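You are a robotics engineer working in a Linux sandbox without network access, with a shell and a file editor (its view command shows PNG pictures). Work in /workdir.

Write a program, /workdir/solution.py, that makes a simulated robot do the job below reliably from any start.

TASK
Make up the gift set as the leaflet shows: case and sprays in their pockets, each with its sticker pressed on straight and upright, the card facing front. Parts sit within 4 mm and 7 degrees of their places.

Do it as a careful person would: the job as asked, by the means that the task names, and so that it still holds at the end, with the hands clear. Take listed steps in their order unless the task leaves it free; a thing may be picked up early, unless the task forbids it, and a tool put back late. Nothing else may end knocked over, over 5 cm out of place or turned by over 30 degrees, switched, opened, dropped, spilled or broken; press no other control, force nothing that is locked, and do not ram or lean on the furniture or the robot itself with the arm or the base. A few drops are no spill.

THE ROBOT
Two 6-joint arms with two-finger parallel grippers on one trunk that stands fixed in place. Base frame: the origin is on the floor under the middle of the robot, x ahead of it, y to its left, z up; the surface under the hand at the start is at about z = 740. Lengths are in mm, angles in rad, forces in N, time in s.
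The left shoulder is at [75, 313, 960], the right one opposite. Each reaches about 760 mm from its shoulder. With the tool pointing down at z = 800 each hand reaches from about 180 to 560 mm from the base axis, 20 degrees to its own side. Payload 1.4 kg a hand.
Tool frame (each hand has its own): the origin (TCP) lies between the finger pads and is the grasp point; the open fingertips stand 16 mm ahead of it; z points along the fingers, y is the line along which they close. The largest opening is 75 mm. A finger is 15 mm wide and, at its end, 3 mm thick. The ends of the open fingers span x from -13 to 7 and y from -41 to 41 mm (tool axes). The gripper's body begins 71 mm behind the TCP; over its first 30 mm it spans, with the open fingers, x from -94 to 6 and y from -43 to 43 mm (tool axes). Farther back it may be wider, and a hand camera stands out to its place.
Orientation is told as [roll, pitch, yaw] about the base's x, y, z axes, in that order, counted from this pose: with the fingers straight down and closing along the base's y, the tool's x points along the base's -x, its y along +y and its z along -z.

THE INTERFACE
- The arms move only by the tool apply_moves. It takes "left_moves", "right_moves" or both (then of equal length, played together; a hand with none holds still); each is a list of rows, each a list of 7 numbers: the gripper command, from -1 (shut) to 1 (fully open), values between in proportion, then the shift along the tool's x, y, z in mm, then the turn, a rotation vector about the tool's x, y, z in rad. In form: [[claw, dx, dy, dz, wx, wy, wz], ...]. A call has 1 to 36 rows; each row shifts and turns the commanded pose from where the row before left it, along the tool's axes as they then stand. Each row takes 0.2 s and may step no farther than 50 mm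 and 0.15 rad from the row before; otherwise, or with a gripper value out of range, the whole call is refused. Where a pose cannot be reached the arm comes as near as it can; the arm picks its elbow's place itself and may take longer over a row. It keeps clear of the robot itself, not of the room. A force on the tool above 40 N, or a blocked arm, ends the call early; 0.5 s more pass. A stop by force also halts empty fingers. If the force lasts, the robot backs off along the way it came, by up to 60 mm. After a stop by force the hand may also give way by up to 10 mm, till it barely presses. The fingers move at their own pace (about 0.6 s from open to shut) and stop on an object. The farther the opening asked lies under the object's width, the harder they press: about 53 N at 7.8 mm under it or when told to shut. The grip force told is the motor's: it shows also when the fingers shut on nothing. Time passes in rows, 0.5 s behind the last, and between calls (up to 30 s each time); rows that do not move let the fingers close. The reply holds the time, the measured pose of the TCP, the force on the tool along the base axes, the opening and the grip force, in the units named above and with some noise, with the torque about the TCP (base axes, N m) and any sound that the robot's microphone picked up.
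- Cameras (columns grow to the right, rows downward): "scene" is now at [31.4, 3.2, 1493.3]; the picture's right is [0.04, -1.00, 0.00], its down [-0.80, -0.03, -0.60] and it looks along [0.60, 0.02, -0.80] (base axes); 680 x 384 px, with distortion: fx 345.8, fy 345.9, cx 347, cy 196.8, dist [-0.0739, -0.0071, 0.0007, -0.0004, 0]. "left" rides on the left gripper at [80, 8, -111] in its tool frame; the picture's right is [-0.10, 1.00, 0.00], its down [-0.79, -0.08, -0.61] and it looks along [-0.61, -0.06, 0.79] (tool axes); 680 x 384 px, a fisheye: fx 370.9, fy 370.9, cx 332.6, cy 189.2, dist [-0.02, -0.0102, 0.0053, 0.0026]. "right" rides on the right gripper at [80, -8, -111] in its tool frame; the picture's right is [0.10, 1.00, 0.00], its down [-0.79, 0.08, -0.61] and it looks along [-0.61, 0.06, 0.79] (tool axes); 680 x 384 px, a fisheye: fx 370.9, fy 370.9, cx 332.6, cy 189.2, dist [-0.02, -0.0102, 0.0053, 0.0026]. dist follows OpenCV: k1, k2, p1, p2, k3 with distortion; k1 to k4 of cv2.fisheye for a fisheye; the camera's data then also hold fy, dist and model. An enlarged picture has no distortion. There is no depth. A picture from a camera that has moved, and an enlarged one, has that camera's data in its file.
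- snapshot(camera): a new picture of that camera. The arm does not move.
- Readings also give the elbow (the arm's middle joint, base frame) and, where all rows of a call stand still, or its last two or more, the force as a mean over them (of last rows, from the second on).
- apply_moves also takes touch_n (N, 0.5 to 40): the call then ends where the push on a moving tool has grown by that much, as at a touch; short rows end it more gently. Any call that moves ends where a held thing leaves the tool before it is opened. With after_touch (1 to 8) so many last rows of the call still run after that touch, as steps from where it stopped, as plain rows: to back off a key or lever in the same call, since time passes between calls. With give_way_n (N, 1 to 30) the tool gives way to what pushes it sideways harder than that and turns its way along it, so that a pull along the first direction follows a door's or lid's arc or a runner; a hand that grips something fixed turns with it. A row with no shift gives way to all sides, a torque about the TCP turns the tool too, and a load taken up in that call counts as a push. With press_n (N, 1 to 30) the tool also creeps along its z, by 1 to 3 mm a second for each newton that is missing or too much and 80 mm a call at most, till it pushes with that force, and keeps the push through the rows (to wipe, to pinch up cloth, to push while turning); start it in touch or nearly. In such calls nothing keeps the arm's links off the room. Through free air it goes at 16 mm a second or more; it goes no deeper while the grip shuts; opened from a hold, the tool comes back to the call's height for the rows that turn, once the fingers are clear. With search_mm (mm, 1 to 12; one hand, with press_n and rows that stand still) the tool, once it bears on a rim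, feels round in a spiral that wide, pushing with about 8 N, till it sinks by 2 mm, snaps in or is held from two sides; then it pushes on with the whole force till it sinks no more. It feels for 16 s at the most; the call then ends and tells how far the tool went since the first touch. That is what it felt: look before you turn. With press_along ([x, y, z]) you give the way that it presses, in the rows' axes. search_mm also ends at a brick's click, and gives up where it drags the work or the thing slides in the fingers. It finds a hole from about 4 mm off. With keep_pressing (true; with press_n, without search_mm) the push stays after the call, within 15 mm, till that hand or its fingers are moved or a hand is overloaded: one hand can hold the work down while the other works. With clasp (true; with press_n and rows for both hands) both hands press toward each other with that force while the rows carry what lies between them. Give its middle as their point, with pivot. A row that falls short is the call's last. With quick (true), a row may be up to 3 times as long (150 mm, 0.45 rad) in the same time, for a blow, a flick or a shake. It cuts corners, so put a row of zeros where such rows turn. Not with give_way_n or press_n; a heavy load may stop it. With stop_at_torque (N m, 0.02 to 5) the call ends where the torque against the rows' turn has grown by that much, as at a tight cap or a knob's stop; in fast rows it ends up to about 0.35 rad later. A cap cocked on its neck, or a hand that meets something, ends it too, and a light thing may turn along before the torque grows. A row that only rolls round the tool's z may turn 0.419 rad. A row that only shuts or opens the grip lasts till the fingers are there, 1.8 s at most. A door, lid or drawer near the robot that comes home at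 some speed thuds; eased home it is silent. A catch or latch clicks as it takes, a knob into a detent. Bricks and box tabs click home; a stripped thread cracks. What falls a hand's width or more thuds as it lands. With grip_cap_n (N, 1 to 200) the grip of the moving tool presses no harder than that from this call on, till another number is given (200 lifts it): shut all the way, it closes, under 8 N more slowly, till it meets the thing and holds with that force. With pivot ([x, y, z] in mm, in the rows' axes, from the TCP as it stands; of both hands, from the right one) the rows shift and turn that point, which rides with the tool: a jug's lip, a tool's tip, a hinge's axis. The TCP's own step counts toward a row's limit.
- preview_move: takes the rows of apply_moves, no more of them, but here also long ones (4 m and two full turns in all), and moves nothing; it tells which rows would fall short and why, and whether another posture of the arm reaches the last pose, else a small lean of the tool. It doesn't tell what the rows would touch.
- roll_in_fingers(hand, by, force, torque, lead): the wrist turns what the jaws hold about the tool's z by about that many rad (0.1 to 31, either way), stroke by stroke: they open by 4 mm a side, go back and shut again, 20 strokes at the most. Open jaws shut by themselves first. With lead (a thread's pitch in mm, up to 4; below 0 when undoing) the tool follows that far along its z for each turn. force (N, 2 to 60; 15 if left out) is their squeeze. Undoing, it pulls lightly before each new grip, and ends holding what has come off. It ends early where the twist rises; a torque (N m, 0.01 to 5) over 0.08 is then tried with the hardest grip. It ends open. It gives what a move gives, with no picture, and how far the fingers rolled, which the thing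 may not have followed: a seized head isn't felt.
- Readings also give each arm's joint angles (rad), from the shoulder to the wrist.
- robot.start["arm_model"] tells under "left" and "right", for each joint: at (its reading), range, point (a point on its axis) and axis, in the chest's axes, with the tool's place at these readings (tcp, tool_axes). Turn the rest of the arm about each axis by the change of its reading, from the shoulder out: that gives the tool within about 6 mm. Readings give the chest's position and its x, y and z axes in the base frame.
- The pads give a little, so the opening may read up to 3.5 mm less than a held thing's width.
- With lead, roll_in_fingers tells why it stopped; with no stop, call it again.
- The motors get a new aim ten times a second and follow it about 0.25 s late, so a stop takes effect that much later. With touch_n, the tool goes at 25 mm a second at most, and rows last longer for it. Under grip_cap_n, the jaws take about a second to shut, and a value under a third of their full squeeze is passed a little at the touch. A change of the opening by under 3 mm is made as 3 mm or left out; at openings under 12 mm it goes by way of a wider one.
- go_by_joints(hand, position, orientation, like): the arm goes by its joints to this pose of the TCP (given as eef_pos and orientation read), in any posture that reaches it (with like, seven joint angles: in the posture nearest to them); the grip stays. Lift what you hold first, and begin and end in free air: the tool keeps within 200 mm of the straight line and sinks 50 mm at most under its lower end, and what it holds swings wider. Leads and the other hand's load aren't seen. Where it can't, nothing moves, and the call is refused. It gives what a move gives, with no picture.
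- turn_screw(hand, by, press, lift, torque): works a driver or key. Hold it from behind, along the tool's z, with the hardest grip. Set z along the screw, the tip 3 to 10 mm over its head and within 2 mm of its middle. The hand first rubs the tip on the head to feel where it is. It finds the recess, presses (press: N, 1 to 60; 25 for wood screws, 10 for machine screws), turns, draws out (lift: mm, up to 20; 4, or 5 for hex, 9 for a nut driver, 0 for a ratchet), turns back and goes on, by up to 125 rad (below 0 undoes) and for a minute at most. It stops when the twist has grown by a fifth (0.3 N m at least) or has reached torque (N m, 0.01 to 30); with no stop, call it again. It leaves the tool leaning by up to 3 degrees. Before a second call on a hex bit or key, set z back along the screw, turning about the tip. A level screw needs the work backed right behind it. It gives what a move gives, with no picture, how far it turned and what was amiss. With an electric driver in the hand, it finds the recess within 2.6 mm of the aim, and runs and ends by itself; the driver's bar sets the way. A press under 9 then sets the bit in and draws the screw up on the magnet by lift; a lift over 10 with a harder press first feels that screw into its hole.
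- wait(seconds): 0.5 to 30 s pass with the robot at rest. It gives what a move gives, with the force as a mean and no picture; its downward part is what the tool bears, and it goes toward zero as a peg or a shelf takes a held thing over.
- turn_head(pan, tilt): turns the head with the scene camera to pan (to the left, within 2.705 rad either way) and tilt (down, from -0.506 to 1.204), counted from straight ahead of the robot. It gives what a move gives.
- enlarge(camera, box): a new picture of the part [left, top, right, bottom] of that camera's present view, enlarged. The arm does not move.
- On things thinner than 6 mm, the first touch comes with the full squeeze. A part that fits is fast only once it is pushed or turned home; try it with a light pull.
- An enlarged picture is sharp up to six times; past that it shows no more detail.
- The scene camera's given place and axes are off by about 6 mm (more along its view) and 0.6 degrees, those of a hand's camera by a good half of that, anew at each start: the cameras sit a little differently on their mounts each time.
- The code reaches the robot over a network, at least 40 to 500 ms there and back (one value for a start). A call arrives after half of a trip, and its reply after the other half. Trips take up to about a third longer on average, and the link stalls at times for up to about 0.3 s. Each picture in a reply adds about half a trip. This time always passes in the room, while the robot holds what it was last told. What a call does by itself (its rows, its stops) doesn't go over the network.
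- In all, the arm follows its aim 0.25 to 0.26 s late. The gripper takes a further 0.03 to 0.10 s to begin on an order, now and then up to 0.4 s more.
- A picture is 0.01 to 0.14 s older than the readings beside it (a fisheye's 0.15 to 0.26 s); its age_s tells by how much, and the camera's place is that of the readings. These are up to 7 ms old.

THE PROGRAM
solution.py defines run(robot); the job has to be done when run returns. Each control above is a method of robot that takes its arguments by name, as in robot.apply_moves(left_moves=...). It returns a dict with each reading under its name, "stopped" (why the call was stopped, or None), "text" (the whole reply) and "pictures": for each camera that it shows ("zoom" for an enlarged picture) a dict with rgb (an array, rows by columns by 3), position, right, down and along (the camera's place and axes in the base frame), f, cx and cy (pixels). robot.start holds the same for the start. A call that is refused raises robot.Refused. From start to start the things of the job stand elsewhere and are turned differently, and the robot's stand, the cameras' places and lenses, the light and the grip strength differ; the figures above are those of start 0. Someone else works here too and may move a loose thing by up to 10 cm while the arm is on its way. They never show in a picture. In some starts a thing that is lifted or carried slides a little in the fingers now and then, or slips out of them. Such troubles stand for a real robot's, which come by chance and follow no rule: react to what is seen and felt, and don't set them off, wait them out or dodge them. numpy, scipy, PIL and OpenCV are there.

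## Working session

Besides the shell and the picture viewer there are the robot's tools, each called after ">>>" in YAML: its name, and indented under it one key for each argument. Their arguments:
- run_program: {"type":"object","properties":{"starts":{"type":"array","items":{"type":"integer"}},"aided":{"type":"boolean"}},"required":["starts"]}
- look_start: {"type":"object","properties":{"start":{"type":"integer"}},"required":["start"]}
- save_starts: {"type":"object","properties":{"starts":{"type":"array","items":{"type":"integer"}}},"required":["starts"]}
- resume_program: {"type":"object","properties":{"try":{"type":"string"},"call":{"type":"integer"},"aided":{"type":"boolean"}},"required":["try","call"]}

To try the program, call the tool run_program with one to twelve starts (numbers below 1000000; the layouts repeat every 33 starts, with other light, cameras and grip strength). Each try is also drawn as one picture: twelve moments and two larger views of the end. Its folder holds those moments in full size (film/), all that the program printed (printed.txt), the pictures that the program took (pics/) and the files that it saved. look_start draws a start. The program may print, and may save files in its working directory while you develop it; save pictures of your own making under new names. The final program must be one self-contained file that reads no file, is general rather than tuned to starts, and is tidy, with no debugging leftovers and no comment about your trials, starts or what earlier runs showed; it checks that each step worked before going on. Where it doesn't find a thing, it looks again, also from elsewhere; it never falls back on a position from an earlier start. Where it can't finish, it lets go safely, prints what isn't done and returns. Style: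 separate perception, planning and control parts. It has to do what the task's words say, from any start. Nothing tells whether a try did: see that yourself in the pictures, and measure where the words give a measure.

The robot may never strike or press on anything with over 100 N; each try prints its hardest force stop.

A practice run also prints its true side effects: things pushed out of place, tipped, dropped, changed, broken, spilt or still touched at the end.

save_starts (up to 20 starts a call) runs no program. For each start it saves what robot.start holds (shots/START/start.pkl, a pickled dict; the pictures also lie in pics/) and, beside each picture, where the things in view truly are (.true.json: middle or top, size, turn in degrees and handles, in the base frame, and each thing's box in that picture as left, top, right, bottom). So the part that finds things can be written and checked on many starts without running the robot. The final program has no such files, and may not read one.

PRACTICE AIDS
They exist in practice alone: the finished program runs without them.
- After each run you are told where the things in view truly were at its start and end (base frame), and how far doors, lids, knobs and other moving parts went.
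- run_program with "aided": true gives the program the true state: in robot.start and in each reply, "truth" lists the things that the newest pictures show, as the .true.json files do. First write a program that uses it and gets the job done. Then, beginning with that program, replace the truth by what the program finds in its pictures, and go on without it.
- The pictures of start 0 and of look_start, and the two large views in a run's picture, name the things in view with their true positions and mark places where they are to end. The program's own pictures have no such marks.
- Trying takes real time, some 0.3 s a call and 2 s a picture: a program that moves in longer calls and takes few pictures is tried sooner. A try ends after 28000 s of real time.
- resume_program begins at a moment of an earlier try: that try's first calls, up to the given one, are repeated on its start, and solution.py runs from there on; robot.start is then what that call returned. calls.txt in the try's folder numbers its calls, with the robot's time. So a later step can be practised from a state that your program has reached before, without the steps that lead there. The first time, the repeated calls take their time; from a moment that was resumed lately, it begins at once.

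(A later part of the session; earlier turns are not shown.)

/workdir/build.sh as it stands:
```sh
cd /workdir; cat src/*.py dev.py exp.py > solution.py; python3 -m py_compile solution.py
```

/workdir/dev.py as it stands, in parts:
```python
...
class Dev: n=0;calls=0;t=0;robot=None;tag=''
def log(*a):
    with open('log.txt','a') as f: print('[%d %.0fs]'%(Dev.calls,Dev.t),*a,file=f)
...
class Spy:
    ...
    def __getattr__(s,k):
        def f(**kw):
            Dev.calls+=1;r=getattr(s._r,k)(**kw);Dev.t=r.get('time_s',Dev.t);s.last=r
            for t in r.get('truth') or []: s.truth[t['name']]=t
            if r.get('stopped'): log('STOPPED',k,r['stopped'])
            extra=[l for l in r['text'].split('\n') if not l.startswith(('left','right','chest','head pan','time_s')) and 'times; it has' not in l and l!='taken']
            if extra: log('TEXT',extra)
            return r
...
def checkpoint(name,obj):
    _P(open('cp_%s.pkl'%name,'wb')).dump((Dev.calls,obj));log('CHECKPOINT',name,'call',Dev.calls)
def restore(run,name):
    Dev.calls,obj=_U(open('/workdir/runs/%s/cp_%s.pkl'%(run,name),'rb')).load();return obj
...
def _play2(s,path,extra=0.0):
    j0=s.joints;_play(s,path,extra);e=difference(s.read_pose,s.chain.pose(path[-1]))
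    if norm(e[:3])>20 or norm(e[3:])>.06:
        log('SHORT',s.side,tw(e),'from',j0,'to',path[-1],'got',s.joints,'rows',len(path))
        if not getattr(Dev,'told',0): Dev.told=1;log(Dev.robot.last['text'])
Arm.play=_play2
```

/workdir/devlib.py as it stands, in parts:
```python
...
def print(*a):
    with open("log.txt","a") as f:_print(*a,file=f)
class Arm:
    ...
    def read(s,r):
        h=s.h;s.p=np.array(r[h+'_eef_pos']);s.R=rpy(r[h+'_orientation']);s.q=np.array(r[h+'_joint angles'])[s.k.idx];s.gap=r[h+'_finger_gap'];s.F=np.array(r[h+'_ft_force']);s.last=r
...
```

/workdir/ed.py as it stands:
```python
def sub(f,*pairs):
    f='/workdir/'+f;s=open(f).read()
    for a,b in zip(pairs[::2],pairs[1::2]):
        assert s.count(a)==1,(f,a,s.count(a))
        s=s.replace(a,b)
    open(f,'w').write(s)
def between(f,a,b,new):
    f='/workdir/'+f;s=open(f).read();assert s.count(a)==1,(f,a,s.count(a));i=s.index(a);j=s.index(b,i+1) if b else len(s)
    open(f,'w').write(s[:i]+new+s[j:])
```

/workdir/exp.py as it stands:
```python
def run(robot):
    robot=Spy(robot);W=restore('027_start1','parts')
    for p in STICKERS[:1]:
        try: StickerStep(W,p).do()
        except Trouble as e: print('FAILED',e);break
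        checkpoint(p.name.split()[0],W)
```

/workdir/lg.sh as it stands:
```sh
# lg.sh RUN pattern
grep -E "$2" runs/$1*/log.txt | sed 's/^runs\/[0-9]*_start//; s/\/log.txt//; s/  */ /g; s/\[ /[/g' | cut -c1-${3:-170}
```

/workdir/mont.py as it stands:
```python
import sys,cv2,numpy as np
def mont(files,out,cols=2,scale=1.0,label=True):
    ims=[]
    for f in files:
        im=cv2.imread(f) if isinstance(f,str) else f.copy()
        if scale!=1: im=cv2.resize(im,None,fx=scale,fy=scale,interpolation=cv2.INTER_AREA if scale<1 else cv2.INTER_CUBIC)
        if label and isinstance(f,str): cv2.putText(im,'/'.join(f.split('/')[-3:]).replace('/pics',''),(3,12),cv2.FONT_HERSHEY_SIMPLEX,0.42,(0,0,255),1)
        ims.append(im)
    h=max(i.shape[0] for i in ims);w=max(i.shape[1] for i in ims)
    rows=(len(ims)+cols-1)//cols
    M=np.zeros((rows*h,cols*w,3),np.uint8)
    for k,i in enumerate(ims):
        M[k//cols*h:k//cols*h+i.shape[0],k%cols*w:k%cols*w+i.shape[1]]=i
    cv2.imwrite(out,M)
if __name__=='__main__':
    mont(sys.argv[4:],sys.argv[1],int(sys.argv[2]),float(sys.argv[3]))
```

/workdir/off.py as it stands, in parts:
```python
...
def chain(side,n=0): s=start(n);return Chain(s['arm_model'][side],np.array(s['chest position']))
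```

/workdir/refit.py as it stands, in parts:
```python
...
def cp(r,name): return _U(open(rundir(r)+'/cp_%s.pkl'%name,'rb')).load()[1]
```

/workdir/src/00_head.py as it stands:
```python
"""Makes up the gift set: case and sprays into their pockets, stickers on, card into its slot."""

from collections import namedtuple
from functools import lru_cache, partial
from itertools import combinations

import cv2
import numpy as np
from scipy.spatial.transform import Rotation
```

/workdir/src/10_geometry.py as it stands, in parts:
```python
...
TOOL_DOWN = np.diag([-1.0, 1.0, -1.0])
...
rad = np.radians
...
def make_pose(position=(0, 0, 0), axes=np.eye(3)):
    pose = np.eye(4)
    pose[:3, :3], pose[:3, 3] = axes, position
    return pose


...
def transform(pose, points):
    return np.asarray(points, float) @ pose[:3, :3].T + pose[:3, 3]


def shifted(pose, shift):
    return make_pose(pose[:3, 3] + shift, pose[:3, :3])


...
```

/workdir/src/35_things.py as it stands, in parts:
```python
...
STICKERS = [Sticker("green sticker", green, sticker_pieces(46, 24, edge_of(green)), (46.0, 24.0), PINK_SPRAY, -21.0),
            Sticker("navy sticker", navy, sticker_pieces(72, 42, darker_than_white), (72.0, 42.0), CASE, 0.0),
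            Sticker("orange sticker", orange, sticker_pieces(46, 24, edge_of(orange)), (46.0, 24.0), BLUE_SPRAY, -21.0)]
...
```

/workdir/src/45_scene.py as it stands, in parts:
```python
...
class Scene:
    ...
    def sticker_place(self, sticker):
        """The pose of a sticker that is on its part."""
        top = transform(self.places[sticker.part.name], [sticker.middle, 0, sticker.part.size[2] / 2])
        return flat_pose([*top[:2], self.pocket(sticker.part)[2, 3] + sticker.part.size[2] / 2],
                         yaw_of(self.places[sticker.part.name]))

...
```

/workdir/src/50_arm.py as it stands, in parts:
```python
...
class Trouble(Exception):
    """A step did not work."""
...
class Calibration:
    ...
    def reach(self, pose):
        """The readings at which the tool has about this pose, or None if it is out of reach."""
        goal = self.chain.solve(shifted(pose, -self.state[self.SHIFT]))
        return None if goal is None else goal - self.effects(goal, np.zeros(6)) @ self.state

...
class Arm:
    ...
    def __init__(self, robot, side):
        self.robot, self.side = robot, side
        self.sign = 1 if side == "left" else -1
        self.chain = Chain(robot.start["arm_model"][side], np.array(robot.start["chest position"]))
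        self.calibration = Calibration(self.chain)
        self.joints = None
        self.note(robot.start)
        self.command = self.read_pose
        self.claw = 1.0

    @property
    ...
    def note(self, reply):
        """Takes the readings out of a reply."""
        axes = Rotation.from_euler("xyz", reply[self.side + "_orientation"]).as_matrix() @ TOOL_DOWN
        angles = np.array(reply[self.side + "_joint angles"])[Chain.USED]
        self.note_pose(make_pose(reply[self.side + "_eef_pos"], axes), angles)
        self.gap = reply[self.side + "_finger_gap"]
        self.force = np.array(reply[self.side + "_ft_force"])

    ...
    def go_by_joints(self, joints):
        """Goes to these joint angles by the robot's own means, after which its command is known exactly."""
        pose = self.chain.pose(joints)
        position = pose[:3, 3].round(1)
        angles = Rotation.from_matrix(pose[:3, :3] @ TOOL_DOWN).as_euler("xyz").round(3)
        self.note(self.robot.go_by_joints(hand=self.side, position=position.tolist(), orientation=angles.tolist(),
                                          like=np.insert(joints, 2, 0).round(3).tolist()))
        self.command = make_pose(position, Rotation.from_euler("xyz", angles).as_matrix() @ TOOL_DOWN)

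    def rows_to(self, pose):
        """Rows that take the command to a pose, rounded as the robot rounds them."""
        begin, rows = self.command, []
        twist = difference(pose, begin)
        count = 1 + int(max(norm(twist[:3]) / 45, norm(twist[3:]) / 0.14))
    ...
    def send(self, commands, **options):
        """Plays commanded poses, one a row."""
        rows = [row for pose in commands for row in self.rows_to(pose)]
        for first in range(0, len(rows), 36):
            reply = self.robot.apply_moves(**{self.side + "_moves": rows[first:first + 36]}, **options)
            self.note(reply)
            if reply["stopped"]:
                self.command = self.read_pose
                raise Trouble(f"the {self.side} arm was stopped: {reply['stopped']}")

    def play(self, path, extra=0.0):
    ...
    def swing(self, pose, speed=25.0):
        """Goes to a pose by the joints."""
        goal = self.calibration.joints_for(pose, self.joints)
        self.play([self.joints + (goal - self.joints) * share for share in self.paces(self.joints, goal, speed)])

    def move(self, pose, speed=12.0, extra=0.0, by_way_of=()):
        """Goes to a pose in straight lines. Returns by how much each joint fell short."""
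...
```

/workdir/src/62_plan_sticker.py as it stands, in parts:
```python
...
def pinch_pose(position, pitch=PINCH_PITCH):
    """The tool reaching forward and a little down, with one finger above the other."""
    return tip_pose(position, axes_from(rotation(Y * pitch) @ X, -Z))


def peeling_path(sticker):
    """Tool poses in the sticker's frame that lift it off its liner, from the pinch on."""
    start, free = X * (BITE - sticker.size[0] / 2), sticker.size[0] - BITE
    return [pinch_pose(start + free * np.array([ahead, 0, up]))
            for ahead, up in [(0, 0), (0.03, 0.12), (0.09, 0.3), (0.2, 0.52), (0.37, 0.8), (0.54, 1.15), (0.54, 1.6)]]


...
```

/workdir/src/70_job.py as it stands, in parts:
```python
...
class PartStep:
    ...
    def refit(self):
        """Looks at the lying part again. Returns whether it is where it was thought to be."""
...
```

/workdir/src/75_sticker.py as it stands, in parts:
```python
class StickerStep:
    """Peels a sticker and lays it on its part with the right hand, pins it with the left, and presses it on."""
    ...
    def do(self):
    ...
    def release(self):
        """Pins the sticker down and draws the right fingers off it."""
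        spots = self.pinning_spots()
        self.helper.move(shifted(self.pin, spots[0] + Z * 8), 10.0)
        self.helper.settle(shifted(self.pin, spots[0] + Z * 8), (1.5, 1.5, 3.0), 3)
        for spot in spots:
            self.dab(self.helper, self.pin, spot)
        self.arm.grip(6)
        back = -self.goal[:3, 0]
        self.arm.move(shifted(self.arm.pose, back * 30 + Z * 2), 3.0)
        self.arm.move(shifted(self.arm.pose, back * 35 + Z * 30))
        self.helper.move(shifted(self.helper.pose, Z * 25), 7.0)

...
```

>>> resume_program:
  try: "027_start1"
  call: 131
  aided: true

```text
start 1: the program ran to its end; ended at 309 s after 63 calls; force stops 0; side effects: none; picture: runs/029_start1/film.png
truly, at the start (base frame, mm): yellow mask case middle [490.0, 142.0, 759.0], turned -88.0 degrees; pink pocket spray middle [480.0, 334.0, 765.0], turned 9.0 degrees; blue pocket spray middle [496.0, 219.0, 765.0], turned -86.0 degrees; navy sticker middle [556.0, -310.0, 814.0], turned -90.0 degrees; green sticker middle [543.0, -370.0, 814.0], turned -90.0 degrees; orange sticker middle [543.0, -250.0, 814.0], turned -90.0 degrees; yellow greeting card middle [628.0, 240.0, 811.0], turned -90.0 degrees; gift box middle [500.0, -45.0, 760.0], turned -90.0 degrees; sticker peel block middle [572.0, -310.0, 781.0], turned -90.0 degrees; gift set board middle [545.0, -45.0, 753.0], turned -90.0 degrees
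truly, at the end (base frame, mm): yellow mask case middle [489.0, -46.0, 774.0], turned -90.0 degrees; pink pocket spray middle [488.0, 29.0, 777.0], turned -90.0 degrees; blue pocket spray middle [489.0, -134.0, 777.0], turned -91.0 degrees; navy sticker middle [556.0, -310.0, 814.0], turned -90.0 degrees; green sticker middle [470.0, 37.0, 795.0], turned -91.0 degrees; orange sticker middle [543.0, -250.0, 814.0], turned -90.0 degrees; yellow greeting card middle [626.0, 240.0, 811.0], turned -90.0 degrees; gift box middle [501.0, -45.0, 760.0], turned -90.0 degrees; gift set board middle [545.0, -45.0, 753.0], turned -90.0 degrees; sticker peel block middle [572.0, -310.0, 781.0], turned -90.0 degrees
```

```bash
cd /workdir && grep -A26 -m1 SHORT runs/029_start1/log.txt | cut -c1-260
```

```text
[171 251s] SHORT right [ 76.  449.1  20.1] [-47.6 -43.4  71. ]deg from [ 1.39  0.52  1.82  0.4   2.7  -0.37] to [-0.52  0.    2.14  0.96  1.6  -0.55] got [ 1.25  0.49  1.84  0.43  2.62 -0.39] rows 24
[171 251s] time_s: 250.8
left_eef_pos: [480.7, 34.9, 836.9]
left_orientation: [0.011, -0.155, -1.582]
left_ft_force: [-0.3, -0.2, -1.9]
left_ft_torque: [-0.04, -0.03, 0.03]
left_finger_gap: 0.0
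left_finger_force: 44.1
left_joint angles: [0.593, 1.031, 0.0, 0.836, 1.18, 1.447, -0.979]
left_elbow: [264.0, 161.8, 1096.1]
right_eef_pos: [324.5, 9.1, 921.6]
right_orientation: [-1.093, -0.033, 1.438]
right_ft_force: [-1.1, 5.2, -0.4]
right_ft_torque: [0.02, -0.08, -0.02]
right_finger_gap: 6.1
right_finger_force: 0.1
right_joint angles: [1.248, 0.487, 0.0, 1.843, 0.435, 2.623, -0.391]
right_elbow: [105.0, -164.1, 1192.9]
right hand out of reach, approached as far as the arm can: row 3 (row 3: the arm would meet the other arm; short by 6.0 mm and 0.017 rad)
right joints allow a turn about the tool's z of: [0.0, -1.571]
chest position: [-0.1, 0.4, 960.0]
chest axes: [[1.0, 0.0, 0.0], [0.0, 1.0, 0.0], [0.0, 0.0, 1.0]]
head pan, tilt: [-0.002, 0.949]
[172 252s] SHORT left [ -8.4   8.5 -19.8] [-0.2  3.5  5.3]deg from [ 0.59  1.03  0.84  1.18  1.45 -0.98] to [ 0.61  1.02  0.78  1.21  1.47 -1.06] got [ 0.59  1.03  0.83  1.19  1.45 -0.98] rows 2
[174 252s]  fit 12 fit_landmark v [16] sup 0.86 seen 0.81 d [-0.1 -1.3  0.8] [-0.2 -0.2 -0.1]deg -> [500.  -42.4 772.8] rpy[-0.2 -0.2 -0.2]
[176 255s] SHORT left [-11.4  10.2   8.3] [0.1 3.9 6. ]deg from [ 0.59  1.03  0.84  1.18  1.45 -0.98] to [ 0.61  1.03  0.9   1.07  1.47 -1.06] got [ 0.59  1.03  0.87  1.15  1.45 -0.97] rows 3
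[177 257s] SHORT left [-8.  10.9 36.7] [-1.4  3.3  7.8]deg from [ 0.59  1.03  0.87  1.15  1.45 -0.97] to [ 0.61  1.06  0.95  1.    1.47 -1.06] got [ 0.58  1.    0.9   1.12  1.44 -0.94] rows 12
```

```bash
cd /workdir
python - <<'EOF'
from ed import *
sub('src/50_arm.py','''            if reply["stopped"]:
                self.command = self.read_pose
                raise Trouble(f"the {self.side} arm was stopped: {reply['stopped']}")
''','''            if reply["stopped"] or "out of reach" in reply["text"]:
                self.command, self.adrift = self.read_pose, True
                raise Trouble(f"the {self.side} arm was stopped: {reply['stopped'] or 'it cannot go there'}")
''','''        self.command = self.read_pose
        self.claw = 1.0
''','''        self.command, self.adrift = self.read_pose, True
        self.claw = 1.0
''','''        self.note(self.robot.go_by_joints(hand=self.side, position=position.tolist(), orientation=angles.tolist(),
                                          like=np.insert(joints, 2, 0).round(3).tolist()))
        self.command = make_pose(position, Rotation.from_euler("xyz", angles).as_matrix() @ TOOL_DOWN)
''','''        try:
            self.note(self.robot.go_by_joints(hand=self.side, position=position.tolist(), orientation=angles.tolist(),
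                                              like=np.insert(joints, 2, 0).round(3).tolist()))
        except self.robot.Refused:
            return
        self.command = make_pose(position, Rotation.from_euler("xyz", angles).as_matrix() @ TOOL_DOWN)
        self.adrift = False
''','''        """Goes to a pose by the joints."""
''','''        """Goes to a pose by the joints, through free air."""
        if self.adrift:
            self.go_by_joints(self.joints)
''')
sub('src/75_sticker.py','''        self.arm.move(shifted(self.arm.pose, back * 35 + Z * 30))
''','''        clear = shifted(self.arm.pose, back * 25 + Z * 20)
        self.arm.move(make_pose(transform(self.scene.box, [-135, -200, 70]), clear[:3, :3]), 20.0, by_way_of=[clear])
''')
sub('dev.py',"""not l.startswith(('left','right','chest','head pan','time_s'))""","""not l.startswith(('left_','right_','chest','head pan','time_s')) and 'joints allow' not in l""",
"        if not getattr(Dev,'told',0): Dev.told=1;log(Dev.robot.last['text'])\n","")
EOF
echo "Arm.adrift=False" >> dev.py
sed -i 's/for p in STICKERS\[:1\]:/for p in STICKERS:/' exp.py; sh build.sh
```

```text
(no output)
```

>>> resume_program:
  try: "027_start1"
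  call: 131
  aided: true

```text
start 1: the program ran to its end; ended at 365 s after 112 calls; force stops 0; side effects: gift sticker navy is still touched; picture: runs/030_start1/film.png
truly, at the start (base frame, mm): yellow mask case middle [490.0, 142.0, 759.0], turned -88.0 degrees; pink pocket spray middle [480.0, 334.0, 765.0], turned 9.0 degrees; blue pocket spray middle [496.0, 219.0, 765.0], turned -86.0 degrees; navy sticker middle [556.0, -310.0, 814.0], turned -90.0 degrees; green sticker middle [543.0, -370.0, 814.0], turned -90.0 degrees; orange sticker middle [543.0, -250.0, 814.0], turned -90.0 degrees; yellow greeting card middle [628.0, 240.0, 811.0], turned -90.0 degrees; gift box middle [500.0, -45.0, 760.0], turned -90.0 degrees; sticker peel block middle [572.0, -310.0, 781.0], turned -90.0 degrees; gift set board middle [545.0, -45.0, 753.0], turned -90.0 degrees
truly, at the end (base frame, mm): yellow mask case middle [490.0, -46.0, 774.0], turned -90.0 degrees; pink pocket spray middle [490.0, 30.0, 777.0], turned -91.0 degrees; blue pocket spray middle [490.0, -135.0, 777.0], turned -91.0 degrees; navy sticker middle [492.0, -47.0, 787.0], turned -90.0 degrees; green sticker middle [471.0, 37.0, 794.0], turned -91.0 degrees; orange sticker middle [542.0, -250.0, 814.0], turned -90.0 degrees; yellow greeting card middle [627.0, 240.0, 811.0], turned -90.0 degrees; gift box middle [501.0, -45.0, 760.0], turned -90.0 degrees; gift set board middle [545.0, -45.0, 753.0], turned -90.0 degrees; sticker peel block middle [571.0, -310.0, 781.0], turned -90.0 degrees; gift set leaflet middle [807.0, -84.0, 873.0], turned -89.0 degrees
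FAILED a pose is out of reach
```

```bash
cd /workdir && sh lg.sh 030 'TRUE|TEXT|SHORT|TROUB|CHECK|sup 0.[0-7]' 230; grep dab runs/030_start1/moves.txt | sed 's/  */ /g; s/ dab to//; s/len [0-9.]* //; s/gap.*//' | cut -c1-100 | awk 'NR%3==0'
```

```text
[156 219s] look_at_load TRUE [-25. 80. 57.] yaw 0 tilt 26 | believed [-25.8 79.7 56.7] rpy[-1.8 25.1 -0.1] part TRUE [-12. 82.5 5. ] yaw 0 tilt 0 held [-1.8 1.2 28.8] rpy[-149.2 -89.3 -121.5]
[160 222s] look_at_load TRUE [-28. 83. 40.] yaw -1 tilt 26 | believed [-28. 82.3 39.5] rpy[-0.3 25. -0. ] part TRUE [-12. 82.5 5. ] yaw 0 tilt 0 held [-0.9 1.2 29.4] rpy[-143.8 -89.3 -127. ]
[170 232s] fit_laid TRUE [-30. 81. 26.] yaw -1 tilt 5 | believed [-30.9 81.5 21.8] rpy[-0.4 -0.5 -0.8] part TRUE [-11.9 81.5 5. ] yaw -1 tilt 0 off [0.5 -0.7 -0.2] [-0.4 -0.5 -0.6]deg
[200 299s] fit_laid TRUE [-30. 82. 22.] yaw -1 tilt 0 | believed [-30. 81.8 22.4] rpy[0.2 -0.7 -1. ] part TRUE [-10.9 82.5 5. ] yaw -1 tilt 0 off [1.3 -0.4 0.4] [0.2 -0.7 -0.8]deg
[200 299s] CHECKPOINT green call 200
[224 336s] look_at_load TRUE [-7. 0. 53.] yaw 1 tilt 29 | believed [-6.7 -0.2 54.2] rpy[-0.8 29.2 0.1] part TRUE [-12. -1. 2.] yaw 0 tilt 0 held [-1.9 0.9 42.7] rpy[-5.5 -86.4 95.4]
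[228 339s] look_at_load TRUE [-7. -2. 34.] yaw 0 tilt 26 | believed [-6.3 -2.1 35.2] rpy[-0.5 25.5 -0.1] part TRUE [-12. -1. 2.] yaw 0 tilt 0 held [-0.9 0.8 43.1] rpy[-5.6 -86.3 95.4]
[235 347s] fit_laid TRUE [-9. 0. 18.] yaw 0 tilt 0 | believed [-9.1 -0.6 13.1] rpy[-0.4 0.4 0.1] part TRUE [-12. 1. 2.] yaw 0 tilt 0 off [1.4 0.1 0.1] [-0.4 0.4 0.2]deg
[243 365s] TROUBLE a pose is out of reach
184 l [487.8 35.4 795.6] err [ 1.9 0.2 15.3] [-0.2 -0.3 -0. ]deg F [ 4.3 -3.1 9.1] 
187 l [477.8 42.4 795.6] err [ 0.4 1.6 14.8] [-0.1 0. 0.5]deg F [-0.5 -0.4 8.7] 
190 l [467.8 35.5 795.6] err [ 2.4 1.4 15. ] [ 0.1 -0.4 0. ]deg F [-1. 0. 6.7] 
193 l [457.8 42.6 795.6] err [ 2.1 0.2 15. ] [-0.3 -0.3 0.5]deg F [-2.8 0.3 8.5] 
196 l [447.8 35.6 795.6] err [-1.3 2.5 14.9] [0.4 0.4 0.2]deg F [0.4 0.9 7.6] 
```

```bash
cd /workdir && cat > t22.py <<'EOF'
exec(open('/workdir/refit.py').read())
np.set_printoptions(precision=2)
for r in('027_start1','027_start0','027_start2'):
    W=cp(r,'parts');S=W.scene;print(r,S.box[:3,3],W.right.chain.low,W.right.chain.high)
    for p,a in(([-90,-230,90],40),([-80,-230,100],45),([-90,-200,90],45)): print(' ',W.right.calibration.reach(S.box@pinch_pose(p,rad(a))))
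    for st in STICKERS:
        G=S.sticker_place(st);Q=G@pinch_pose([11-st.size[0]/2,0,3]);print('  ',W.right.calibration.reach(shifted(Q,[-30,0,2])),W.right.calibration.reach(shifted(Q,[-50,0,22])),W.right.calibration.reach(shifted(S.places[st.name]@peeling_path(st)[0],[-45,0,25])))
EOF
python t22.py
```

```text
027_start1 [500.11 -41.09 772.  ] [-2.58 -1.54  0.35 -1.54  0.03 -2.06] [3.02 2.06 3.05 1.54 3.11 2.06]
  [ 0.36 -0.09  2.78 -0.44  1.87 -1.36]
  [ 0.33 -0.1   2.64 -0.21  1.82 -1.36]
  [ 0.46 -0.05  2.65 -0.23  1.91 -1.26]
   [ 1.11  0.87  1.84 -0.38  2.55 -0.89] [ 1.16  0.79  1.87 -0.29  2.58 -0.83] [-0.08  0.47  2.74 -1.25  1.52 -1.64]
   [ 0.99  0.78  2.2  -0.75  2.46 -1.02] [ 1.04  0.68  2.25 -0.67  2.49 -0.98] [ 0.16  0.47  2.73 -1.26  1.74 -1.53]
   [ 0.87  0.66  2.51 -1.02  2.37 -1.12] [ 0.92  0.54  2.57 -0.93  2.41 -1.08] [ 0.38  0.48  2.66 -1.17  1.94 -1.44]
027_start0 [515.61  -2.7  772.  ] [-2.58 -1.54  0.35 -1.54  0.03 -2.06] [3.02 2.06 3.05 1.54 3.11 2.06]
  [ 0.51  0.03  2.65 -0.35  1.95 -1.2 ]
  [ 0.47  0.02  2.52 -0.13  1.9  -1.2 ]
  [ 0.59  0.08  2.5  -0.13  1.97 -1.11]
   [ 1.12  1.    1.55 -0.16  2.52 -0.83] [ 1.16  0.93  1.6  -0.08  2.55 -0.78] [ 0.09  0.48  2.69 -1.17  1.65 -1.52]
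   [ 1.02  0.86  1.97 -0.52  2.45 -0.94] [ 1.06  0.77  2.02 -0.45  2.48 -0.9 ] [ 0.31  0.5   2.64 -1.12  1.85 -1.42]
   [ 0.92  0.71  2.31 -0.78  2.39 -1.03] [ 0.97  0.61  2.37 -0.7   2.43 -0.98] [ 0.5   0.52  2.53 -1.    2.02 -1.33]
027_start2 [496.91  56.26 772.  ] [-2.58 -1.54  0.35 -1.54  0.03 -2.06] [3.02 2.06 3.05 1.54 3.11 2.06]
  [ 0.73  0.12  2.54 -0.28  2.14 -1.1 ]
  [ 0.68  0.1   2.42 -0.08  2.07 -1.1 ]
  [ 0.78  0.17  2.37 -0.07  2.13 -1.01]
   [ 1.21  1.16  1.2   0.07  2.61 -0.79] [ 1.24  1.09  1.24  0.14  2.64 -0.74] [ 0.32  0.48  2.68 -1.19  1.89 -1.48]
   [ 1.12  0.96  1.7  -0.33  2.56 -0.9 ] [ 1.16  0.88  1.75 -0.25  2.59 -0.85] [ 0.52  0.51  2.58 -1.08  2.08 -1.38]
   [ 1.05  0.78  2.11 -0.6   2.52 -0.97] [ 1.1   0.68  2.15 -0.51  2.56 -0.91] [ 0.68  0.55  2.42 -0.92  2.22 -1.29]
```

```bash
cd /workdir && for f in runs/027_start*/log.txt; do grep -A8 'let_go' $f | grep 'refit TRUE' | sed 's/  */ /g' | cut -c1-130; done; python - <<'EOF'
from ed import *
sub('src/75_sticker.py','''make_pose(transform(self.scene.box, [-135, -200, 70]), clear[:3, :3])''','''self.scene.box @ pinch_pose([-80, -230, 100], rad(45))''')
EOF
cat > exp.py <<'EOF'
def run(robot):
    robot=Spy(robot);W=restore('030_start1','green')
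    for p in STICKERS[1:]:
        try: StickerStep(W,p).do()
        except Trouble as e: print('FAILED',e);break
        checkpoint(p.name.split()[0],W)
EOF
sh build.sh
```

```text
[70 86s] refit TRUE [-11. -1. 2.] yaw 180 tilt 0 | believed [-11.1 -0.9 1.7] rpy[-0.6 0. -0. ]
[73 104s] refit TRUE [-26.2 247.8 -7. ] yaw 163 tilt 0 | believed [-25.6 248.8 -9. ] rpy[ -0.3 -0.5 162.2]
[92 128s] refit TRUE [-24.6 247.6 -7. ] yaw 61 tilt 0 | believed [-23.7 247.5 -7.8] rpy[-0.7 -1.3 60.5]
[95 140s] refit TRUE [-24.6 247.6 -7. ] yaw 61 tilt 0 | believed [-25.5 248.8 -8.4] rpy[ 0.4 0.1 60.8]
[121 168s] refit TRUE [-12.9 -81.5 5. ] yaw -1 tilt 0 | believed [-12.1 -82. 4.7] rpy[-0.3 -0. -0.9]
[124 180s] refit TRUE [ -0.3 349.5 -7. ] yaw -5 tilt 0 | believed [ 0.7 352.3 -8.3] rpy[ 1.6 -0.9 -5.2]
[150 208s] refit TRUE [-11. 82.5 5. ] yaw 0 tilt 0 | believed [-11. 82.6 4.9] rpy[-0.9 -0.2 0.2]
[73 93s] refit TRUE [-11. -1. 2.] yaw 0 tilt 0 | believed [-10.5 -0.8 1.3] rpy[-0.7 0.3 -0.1]
[76 104s] refit TRUE [ -4.5 271.5 -7. ] yaw 4 tilt 0 | believed [ -3.6 273.7 -8.4] rpy[ 0.3 -0.2 4.6]
[103 136s] refit TRUE [-10.9 -82.5 5. ] yaw -1 tilt 0 | believed [-10.1 -82.2 4.6] rpy[-0.8 0.1 -1. ]
[107 146s] refit TRUE [-27.4 376.8 -7. ] yaw 99 tilt 0 | believed [-30. 380.3 -10.5] rpy[ 0.4 -0.7 98. ]
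[130 173s] refit TRUE [-12. 81.5 5. ] yaw 0 tilt 0 | believed [-10.4 82.2 4.1] rpy[ 0.3 -0.1 -0.2]
[71 89s] refit TRUE [-13. 0. 2.] yaw 0 tilt 0 | believed [-12.8 0.1 1.7] rpy[-1.6 0.1 0.1]
[74 99s] refit TRUE [ -4.5 271.5 -7. ] yaw 4 tilt 0 | believed [ -3.8 273.2 -5.4] rpy[ 0.1 -0.6 3.7]
[103 133s] refit TRUE [-14. -81.5 5. ] yaw 0 tilt 0 | believed [-13.9 -81.4 4. ] rpy[-0.7 0.3 -0.2]
[106 156s] refit TRUE [-29.1 338.6 -7. ] yaw -173 tilt 0 | believed [-29.6 342.3 -7.1] rpy[ -1. -0.4 -172.7]
[126 181s] refit TRUE [-36.5 200.8 -7. ] yaw 60 tilt 0 | believed [-35.9 201.2 -6.2] rpy[-0.1 -1.1 60.1]
[130 193s] refit TRUE [-36.5 200.8 -7. ] yaw 60 tilt 0 | believed [-36.6 203.1 -5.9] rpy[ 0.3 -0.1 60.1]
[155 219s] refit TRUE [-12. 82.5 5. ] yaw 0 tilt 0 | believed [-12.4 82.5 4.5] rpy[-1.1 0.2 -0.1]
[77 103s] refit TRUE [-13. 1. 2.] yaw 0 tilt 0 | believed [-12.9 0.8 1.8] rpy[-1.7 0.2 -0.1]
[80 114s] refit TRUE [ -4.5 271.5 -7. ] yaw 4 tilt 0 | believed [ -6.5 275. -7.7] rpy[ 0.9 -0.1 4.3]
[104 145s] refit TRUE [-13. -81.5 5. ] yaw 0 tilt 0 | believed [-13. -81.2 4. ] rpy[-0.3 0.3 0.3]
[108 156s] refit TRUE [ 8. 362.4 -7. ] yaw 110 tilt 0 | believed [ 1.5 366.1 -9.2] rpy[ 0.2 -0.8 109.5]
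[131 184s] refit TRUE [-11. 82.5 5. ] yaw 0 tilt 0 | believed [-10.3 82.8 4.5] rpy[-1.4 -0.1 0.4]
[68 84s] refit TRUE [-11. 1. 2.] yaw 0 tilt 0 | believed [-11.3 0.6 1.5] rpy[-2. 0.1 0.2]
[71 93s] refit TRUE [ -4.5 271.5 -7. ] yaw 4 tilt 0 | believed [ -3.1 272.5 -7.1] rpy[-0.1 -0.1 4.1]
[98 124s] refit TRUE [-11.9 -81.5 5. ] yaw -1 tilt 0 | believed [-12.3 -81.7 3.7] rpy[-0.6 0.3 -0.7]
[102 134s] refit TRUE [ 9.8 373.2 -7. ] yaw 73 tilt 0 | believed [ 8.9 375.4 -8.2] rpy[ 1.2 -0.5 72.3]
[124 158s] refit TRUE [-12. 82.5 5. ] yaw 0 tilt 0 | believed [-11.9 82.4 4.1] rpy[-0.3 -0. 0.4]
[75 108s] refit TRUE [-11. 0. 2.] yaw 0 tilt 0 | believed [-10.2 0.2 1.7] rpy[0.2 0.3 0.1]
[78 119s] refit TRUE [ -4.5 271.5 -7. ] yaw 4 tilt 0 | believed [ -4.4 271.5 -6.2] rpy[ 0.6 -0.6 4. ]
[110 162s] refit TRUE [-11.9 -81.5 5. ] yaw -1 tilt 0 | believed [-11. -81.8 5.2] rpy[ 2.3 0.2 -0.7]
[113 174s] refit TRUE [ -3.6 378.5 -7. ] yaw 118 tilt 0 | believed [ -7.4 381.3 -8.7] rpy[ -0.2 -0.5 117.4]
[142 210s] refit TRUE [-13. 82.5 5. ] yaw 0 tilt 0 | believed [-11.7 82.9 4.9] rpy[ 0.9 0.5 -0.1]
```

>>> resume_program:
  try: "030_start1"
  call: 200
  aided: true

```text
start 1: the program ran to its end; ended at 593 s after 148 calls; force stops 0; side effects: none; picture: runs/031_start1/film.png
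truly, at the start (base frame, mm): yellow mask case middle [490.0, 142.0, 759.0], turned -88.0 degrees; pink pocket spray middle [480.0, 334.0, 765.0], turned 9.0 degrees; blue pocket spray middle [496.0, 219.0, 765.0], turned -86.0 degrees; navy sticker middle [556.0, -310.0, 814.0], turned -90.0 degrees; green sticker middle [543.0, -370.0, 814.0], turned -90.0 degrees; orange sticker middle [543.0, -250.0, 814.0], turned -90.0 degrees; yellow greeting card middle [628.0, 240.0, 811.0], turned -90.0 degrees; gift box middle [500.0, -45.0, 760.0], turned -90.0 degrees; sticker peel block middle [572.0, -310.0, 781.0], turned -90.0 degrees; gift set board middle [545.0, -45.0, 753.0], turned -90.0 degrees
truly, at the end (base frame, mm): yellow mask case middle [490.0, -47.0, 774.0], turned -90.0 degrees; pink pocket spray middle [490.0, 29.0, 777.0], turned -90.0 degrees; blue pocket spray middle [490.0, -136.0, 777.0], turned -90.0 degrees; navy sticker middle [493.0, -47.0, 785.0], turned -90.0 degrees; green sticker middle [471.0, 36.0, 794.0], turned -91.0 degrees; orange sticker middle [472.0, -129.0, 794.0], turned -91.0 degrees; yellow greeting card middle [627.0, 240.0, 811.0], turned -90.0 degrees; sticker peel block middle [571.0, -310.0, 781.0], turned -90.0 degrees
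```

```bash
cd /workdir && sh lg.sh 031 'TRUE|TEXT|SHORT|TROUB|CHECK|sup 0.[0-7]' 230; grep dab runs/031_start1/moves.txt | sed 's/  */ /g; s/ dab to//; s/len [0-9.]* //; s/gap.*//' | cut -c1-100 | awk 'NR%4==1||NR==2'
```

```text
[222 335s] look_at_load TRUE [-5. -1. 52.] yaw 0 tilt 29 | believed [-5.4 -0.6 52.7] rpy[-0.9 29.3 0.1] part TRUE [-11. -1. 2.] yaw 0 tilt 0 held [-2.8 0.8 41.9] rpy[-9.9 -86.4 99.8]
[226 338s] look_at_load TRUE [-8. -3. 33.] yaw 0 tilt 26 | believed [-8.1 -3.3 34.2] rpy[-0.9 24.6 -0.3] part TRUE [-11. -1. 2.] yaw 0 tilt 0 held [-1.9 1.4 42.2] rpy[-15.7 -87.1 105.5]
[235 348s] fit_laid TRUE [-8. -1. 18.] yaw 0 tilt 0 | believed [-8.3 -0.7 12.6] rpy[-0.4 0. -0.1] part TRUE [-12. 0. 2.] yaw 0 tilt 0 off [2.2 -0. -0.4] [-0.4 0. -0. ]deg
[284 476s] fit_laid TRUE [-8. -1. 13.] yaw 0 tilt 0 | believed [-8.7 -1.3 13.5] rpy[-0. -0.6 -0.3] part TRUE [-11. -1. 2.] yaw 0 tilt 0 off [1.7 -0.6 0.5] [-0. -0.6 -0.2]deg
[284 476s] CHECKPOINT navy call 284
[307 511s] look_at_load TRUE [-31. -84. 56.] yaw -1 tilt 26 | believed [-30.5 -83.8 56. ] rpy[-1.9 27. -2. ] part TRUE [-10.9 -82.5 5. ] yaw -1 tilt 0 held [-0.7 0.5 28.6] rpy[11.4 -88.8 78.2]
[311 514s] look_at_load TRUE [-29. -83. 39.] yaw -1 tilt 24 | believed [-29.3 -83.1 39.4] rpy[-0.5 24.8 -1.1] part TRUE [-10.9 -82.5 5. ] yaw -1 tilt 0 held [-0.3 -0. 29.1] rpy[7.8 -89. 81.8]
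[316 520s] fit_laid TRUE [-30. -82. 26.] yaw -1 tilt 5 | believed [-30.3 -82.7 22.1] rpy[-0.4 2.3 -0.6] part TRUE [-12. -81.5 5. ] yaw 0 tilt 0 off [0.8 -1.1 0.1] [-0.3 2.3 0.5]deg
[348 592s] fit_laid TRUE [-29. -83. 22.] yaw -1 tilt 0 | believed [-29.8 -83.5 22.3] rpy[-0.3 -0.5 -0.9] part TRUE [-11. -82.5 5. ] yaw 0 tilt 0 off [1.3 -1.9 0.3] [-0.3 -0.5 0.2]deg
[348 592s] CHECKPOINT orange call 348
239 l [516.2 -39.3 786.4] err [ 0.3 0.6 15.5] [-0.1 -0. 0. ]deg F [ 3.3 -1.8 8.2] 
240 l [482.2 -39.2 786.4] err [ 1.7 1.6 16.1] [-0.2 0.1 -0.1]deg F [ 0.8 -0.3 8.2] 
253 r [517. -25.6 786.6] err [ 1.3 1.4 15.4] [-0. -0.7 -0.2]deg F [6.8 5.1 9.6] 
257 r [507.8 -53.6 786.6] err [-2.9 4.3 14.2] [-0.6 -0.2 0.3]deg F [5.7 3.6 9. ] 
261 r [498.7 -39.6 786.6] err [ 0.9 -5. 15. ] [-0.7 0. -0.3]deg F [-0.1 2.6 8.8] 
265 r [489.7 -25.5 786.6] err [ 1.2 2.2 15.3] [ 0.1 -0.5 -0.2]deg F [6.1 4.1 9.8] 
269 r [480.5 -53.5 786.6] err [-2.8 2.7 13.7] [-0.9 -0.2 0.1]deg F [ 3.8 2.4 11.8] 
273 r [471.4 -39.5 786.6] err [ 2.2 -3.2 14.5] [ 0.1 -0.1 -0.6]deg F [-0.8 0.2 9.8] 
277 r [462.4 -25.4 786.6] err [ 1. 1.6 15. ] [ 0.1 -0.6 -0.2]deg F [4.4 2.6 8. ] 
321 l [ 482.3 -118.5 795. ] err [-0.8 -0.1 16.7] [-0.4 0.2 -0.1]deg F [0.2 0.5 7.6] 
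334 r [ 482. -126.2 795. ] err [-0.8 -0.8 14.3] [-1. -0.2 0.3]deg F [ 5. 4.2 10.3] 
338 r [ 468.7 -125.9 795. ] err [ 0.4 3.1 14.1] [ 0.1 -0.6 0.3]deg F [-0.9 1. 8.1] 
342 r [ 455.4 -125.7 795. ] err [-3.3 4.6 14. ] [-0.2 0.2 0.5]deg F [-1. 0.7 10.8] 
```

```bash
cd /workdir && cat runs/030_start1/moves.txt runs/031_start1/moves.txt | grep -E ' (lay|settle|release) ' | sed 's/  */ /g; s/gap.*//' | cut -c1-120; python showf.py 031 4 0.5 $(grep -E 'fit_laid v' runs/031_start1/log.txt | awk '{print $4}' | paste -sd,)
```

```text
161 r lay to [445.1 40.7 821.5] len 4.0 err [-0.1 1.2 -0.2] [ 0.4 -0.1 0.2]deg F [-2. -4.1 2.3] 
162 r settle to [445.1 40.7 821.5] len 1.3 err [-1.1 -0.5 -1.6] [-0.3 0.3 0.2]deg F [-1.3 -3.4 -0.2] 
163 r settle to [445.1 40.7 821.5] len 2.0 err [0.1 1.3 0.4] [ 0.4 -0.2 0.1]deg F [-1. -1.2 -0.4] 
164 r settle to [445.1 40.7 821.5] len 1.4 err [-0.5 0.3 -0.5] [-0.1 0.1 0.1]deg F [ 0.1 0.1 -0.6] 
165 r lay to [441.3 40.7 803.9] len 17.5 err [ 1.6 -2.9 0.2] [-0.1 0.1 -0.2]deg F [-2.4 -2.2 2.6] 
166 r settle to [441.3 40.7 803.9] len 3.3 err [ 0.7 -1.1 0.7] [-0. -0.2 -0.2]deg F [-0.2 -5.7 1.7] 
167 r settle to [441.3 40.7 803.9] len 1.4 err [ 1. -0. 1.4] [-0.2 -0.1 -0.2]deg F [ 1. 1.4 -0.3] 
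168 r settle to [441.3 40.7 803.9] len 1.7 err [0.8 0. 1. ] [ 0.2 -0.3 -0.2]deg F [1.8 1. 0.6] 
171 l release to [485. 39. 818.6] len 72.3 err [1.1 0.3 0.5] [-0.1 -0.1 0.1]deg F [0.2 0.3 0.6] 
175 r release to [412.9 41.6 808.5] len 30.1 err [-0.5 -1.3 -0.5] [-0.3 0.1 -0. ]deg F [ 1.4 0.2 -0.5] 
176 r release to [ 364.5 -240.7 842. ] len 287.0 err [-1.5 -0.8 -0.9] [0. 0.4 0.1]deg F [-0.8 1.8 2.1] 
177 l release to [477.8 41.4 835.5] len 25.0 err [-0.1 1. -1. ] [0.5 0.3 0. ]deg F [-1.4 1.1 -2.2] 
214 r settle to [ 514.8 -306.8 821. ] len 2.3 err [-1.1 -0.4 -0.5] [-0. 0.1 -0.1]deg F [-1.3 -0.6 3.4] 
229 r lay to [453.2 -42.2 820.6] len 3.7 err [ 0.1 -0.6 -0.9] [-0.2 0.4 -0. ]deg F [-1. -3.4 2.3] 
230 r lay to [447.8 -42.2 793.8] len 26.5 err [1.3 0.2 2.8] [ 0.3 -0.4 -0.6]deg F [-1. -1.5 3.4] 
231 r settle to [447.8 -42.2 793.8] len 3.0 err [1.5 0.2 2.6] [ 0. -0.7 -0.3]deg F [2.2 2.1 1.5] 
232 r settle to [447.8 -42.2 793.8] len 3.0 err [0.6 0. 3. ] [ 0. -0.3 -0. ]deg F [1.4 0.2 0.4] 
233 r settle to [447.8 -42.2 793.8] len 3.1 err [0.7 0.2 2.2] [-0. -0.3 -0.1]deg F [-3.2 -3.3 7.4] 
236 l release to [516.2 -39.3 809.4] len 85.6 err [1.9 1.9 0.6] [-0.1 -0.2 0.2]deg F [-9.2 5.6 -0.5] 
237 l settle to [516.2 -39.3 809.4] len 2.8 err [1.7 1.4 2.6] [-0. -0.1 0.3]deg F [-7.6 6.3 0.4] 
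238 l settle to [516.2 -39.3 809.4] len 3.4 err [2. 1.1 2.3] [-0.1 -0.2 0.2]deg F [ 1.7 -0.3 0.5] 
239 l settle to [516.2 -39.3 809.4] len 3.3 err [ 0.2 1.6 -2.7] [0.2 0.1 0.1]deg F [-9.5 6.7 0.4] 
243 r release to [419.7 -41.5 800.3] len 30.1 err [-0.3 -0.8 -0.3] [-0. 0.2 -0.1]deg F [ 1.1 1. -3.6] 
227 r lay to [454.5 -42.9 821.5] len 3.2 err [-0.1 0.7 -1.7] [-0.1 0.3 0.1]deg F [-1.1 -3.5 -0.6] 
228 r settle to [454.5 -42.9 821.5] len 1.8 err [-1.2 -1.7 -1.5] [-0.5 0. 0. ]deg F [ 2. 3.2 -1.6] 
229 r settle to [454.5 -42.9 821.5] len 2.6 err [-0.6 0.3 -0.4] [0.2 0.3 0. ]deg F [ 0.1 -1.6 -3. ] 
230 r lay to [448.7 -42.9 794.1] len 27.5 err [1.9 0.4 2.6] [ 0.6 -0.5 -0.4]deg F [-2.6 -1.6 4.1] 
231 r settle to [448.7 -42.9 794.1] len 3.2 err [1.2 0.5 2.4] [ 0.1 -0.5 -0. ]deg F [1.1 0.6 3. ] 
232 r settle to [448.7 -42.9 794.1] len 2.8 err [1. 0.6 2.2] [ 0.1 -0.5 0.1]deg F [-2.3 -1.3 3.8] 
233 r settle to [448.7 -42.9 794.1] len 2.5 err [1.1 0.7 2.3] [ 0.2 -0.5 0.1]deg F [-1.5 -1.9 2.8] 
236 l release to [516.2 -39.3 809.4] len 85.1 err [1.8 1.5 1.6] [-0.1 0.2 0.2]deg F [-13.1 7. -0.4] 
237 l settle to [516.2 -39.3 809.4] len 2.9 err [2.1 1.5 0.6] [ 0.1 -0.4 0.2]deg F [ 6.9 -3.7 0.3] 
238 l settle to [516.2 -39.3 809.4] len 2.6 err [0.1 1. 0.5] [0.2 0.3 0. ]deg F [-4.8 3.1 0.7] 
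242 r release to [420. -41.9 798.5] len 30.1 err [-0.2 -0.6 -0.6] [-0.1 0.1 -0.1]deg F [ 2.9 1.2 -3.4] 
243 r release to [ 408.1 -270.8 883.3] len 244.1 err [0.7 0.7 2.8] [ 0.5 -0.6 -0.2]deg F [-1.2 1.1 -3.7] 
244 l release to [484. -37.6 827.5] len 25.0 err [ 0. -0. -0.8] [0.1 0.1 0. ]deg F [ 0.7 -1.5 -1.4] 
312 r lay to [ 444.3 -122.5 819.6] len 3.9 err [ 0.6 0.7 -0.2] [0.2 0. 0.2]deg F [-1.7 -2.3 3. ] 
313 r lay to [ 441.2 -122.4 803.5] len 16.3 err [-0.4 -2. -0.1] [-0.3 -0. -0.3]deg F [-3.7 -2.8 5.7] 
314 r settle to [ 441.2 -122.4 803.5] len 2.0 err [ 0.2 -0.9 0.8] [-0.2 -0.2 -0.3]deg F [ 0.4 -0.9 -2.5] 
317 l release to [ 482.3 -118.5 818. ] len 75.3 err [2.3 2.8 1.4] [0.1 0. 0. ]deg F [-7.7 7. 0.6] 
318 l settle to [ 482.3 -118.5 818. ] len 3.9 err [2.3 2.6 1. ] [0.1 0. 0. ]deg F [ 4.1 -2.5 0. ] 
319 l settle to [ 482.3 -118.5 818. ] len 3.6 err [1.6 1.5 1.1] [ 0.2 -0.2 0.3]deg F [1.1 0.7 0.9] 
320 l settle to [ 482.3 -118.5 818. ] len 2.5 err [ 0.2 -0.9 1.1] [-0.4 0.1 -0.1]deg F [ 3.3 -0.9 1.8] 
324 r release to [ 413.2 -120.9 808.3] len 30.1 err [-0.2 0.4 0.4] [ 0.2 -0.4 -0.2]deg F [ 2.8 0.2 -2.7] 
325 r release to [ 408.1 -270.8 883.3] len 167.9 err [-0.2 0.9 1.8] [ 0.2 -0.4 0. ]deg F [-3.2 -1.9 -3.1] 
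326 l release to [ 477.2 -116.1 836.4] len 25.0 err [-0.9 0.9 -2.7] [0.3 0.3 0. ]deg F [ 0.2 -0.9 -1.2] 
```

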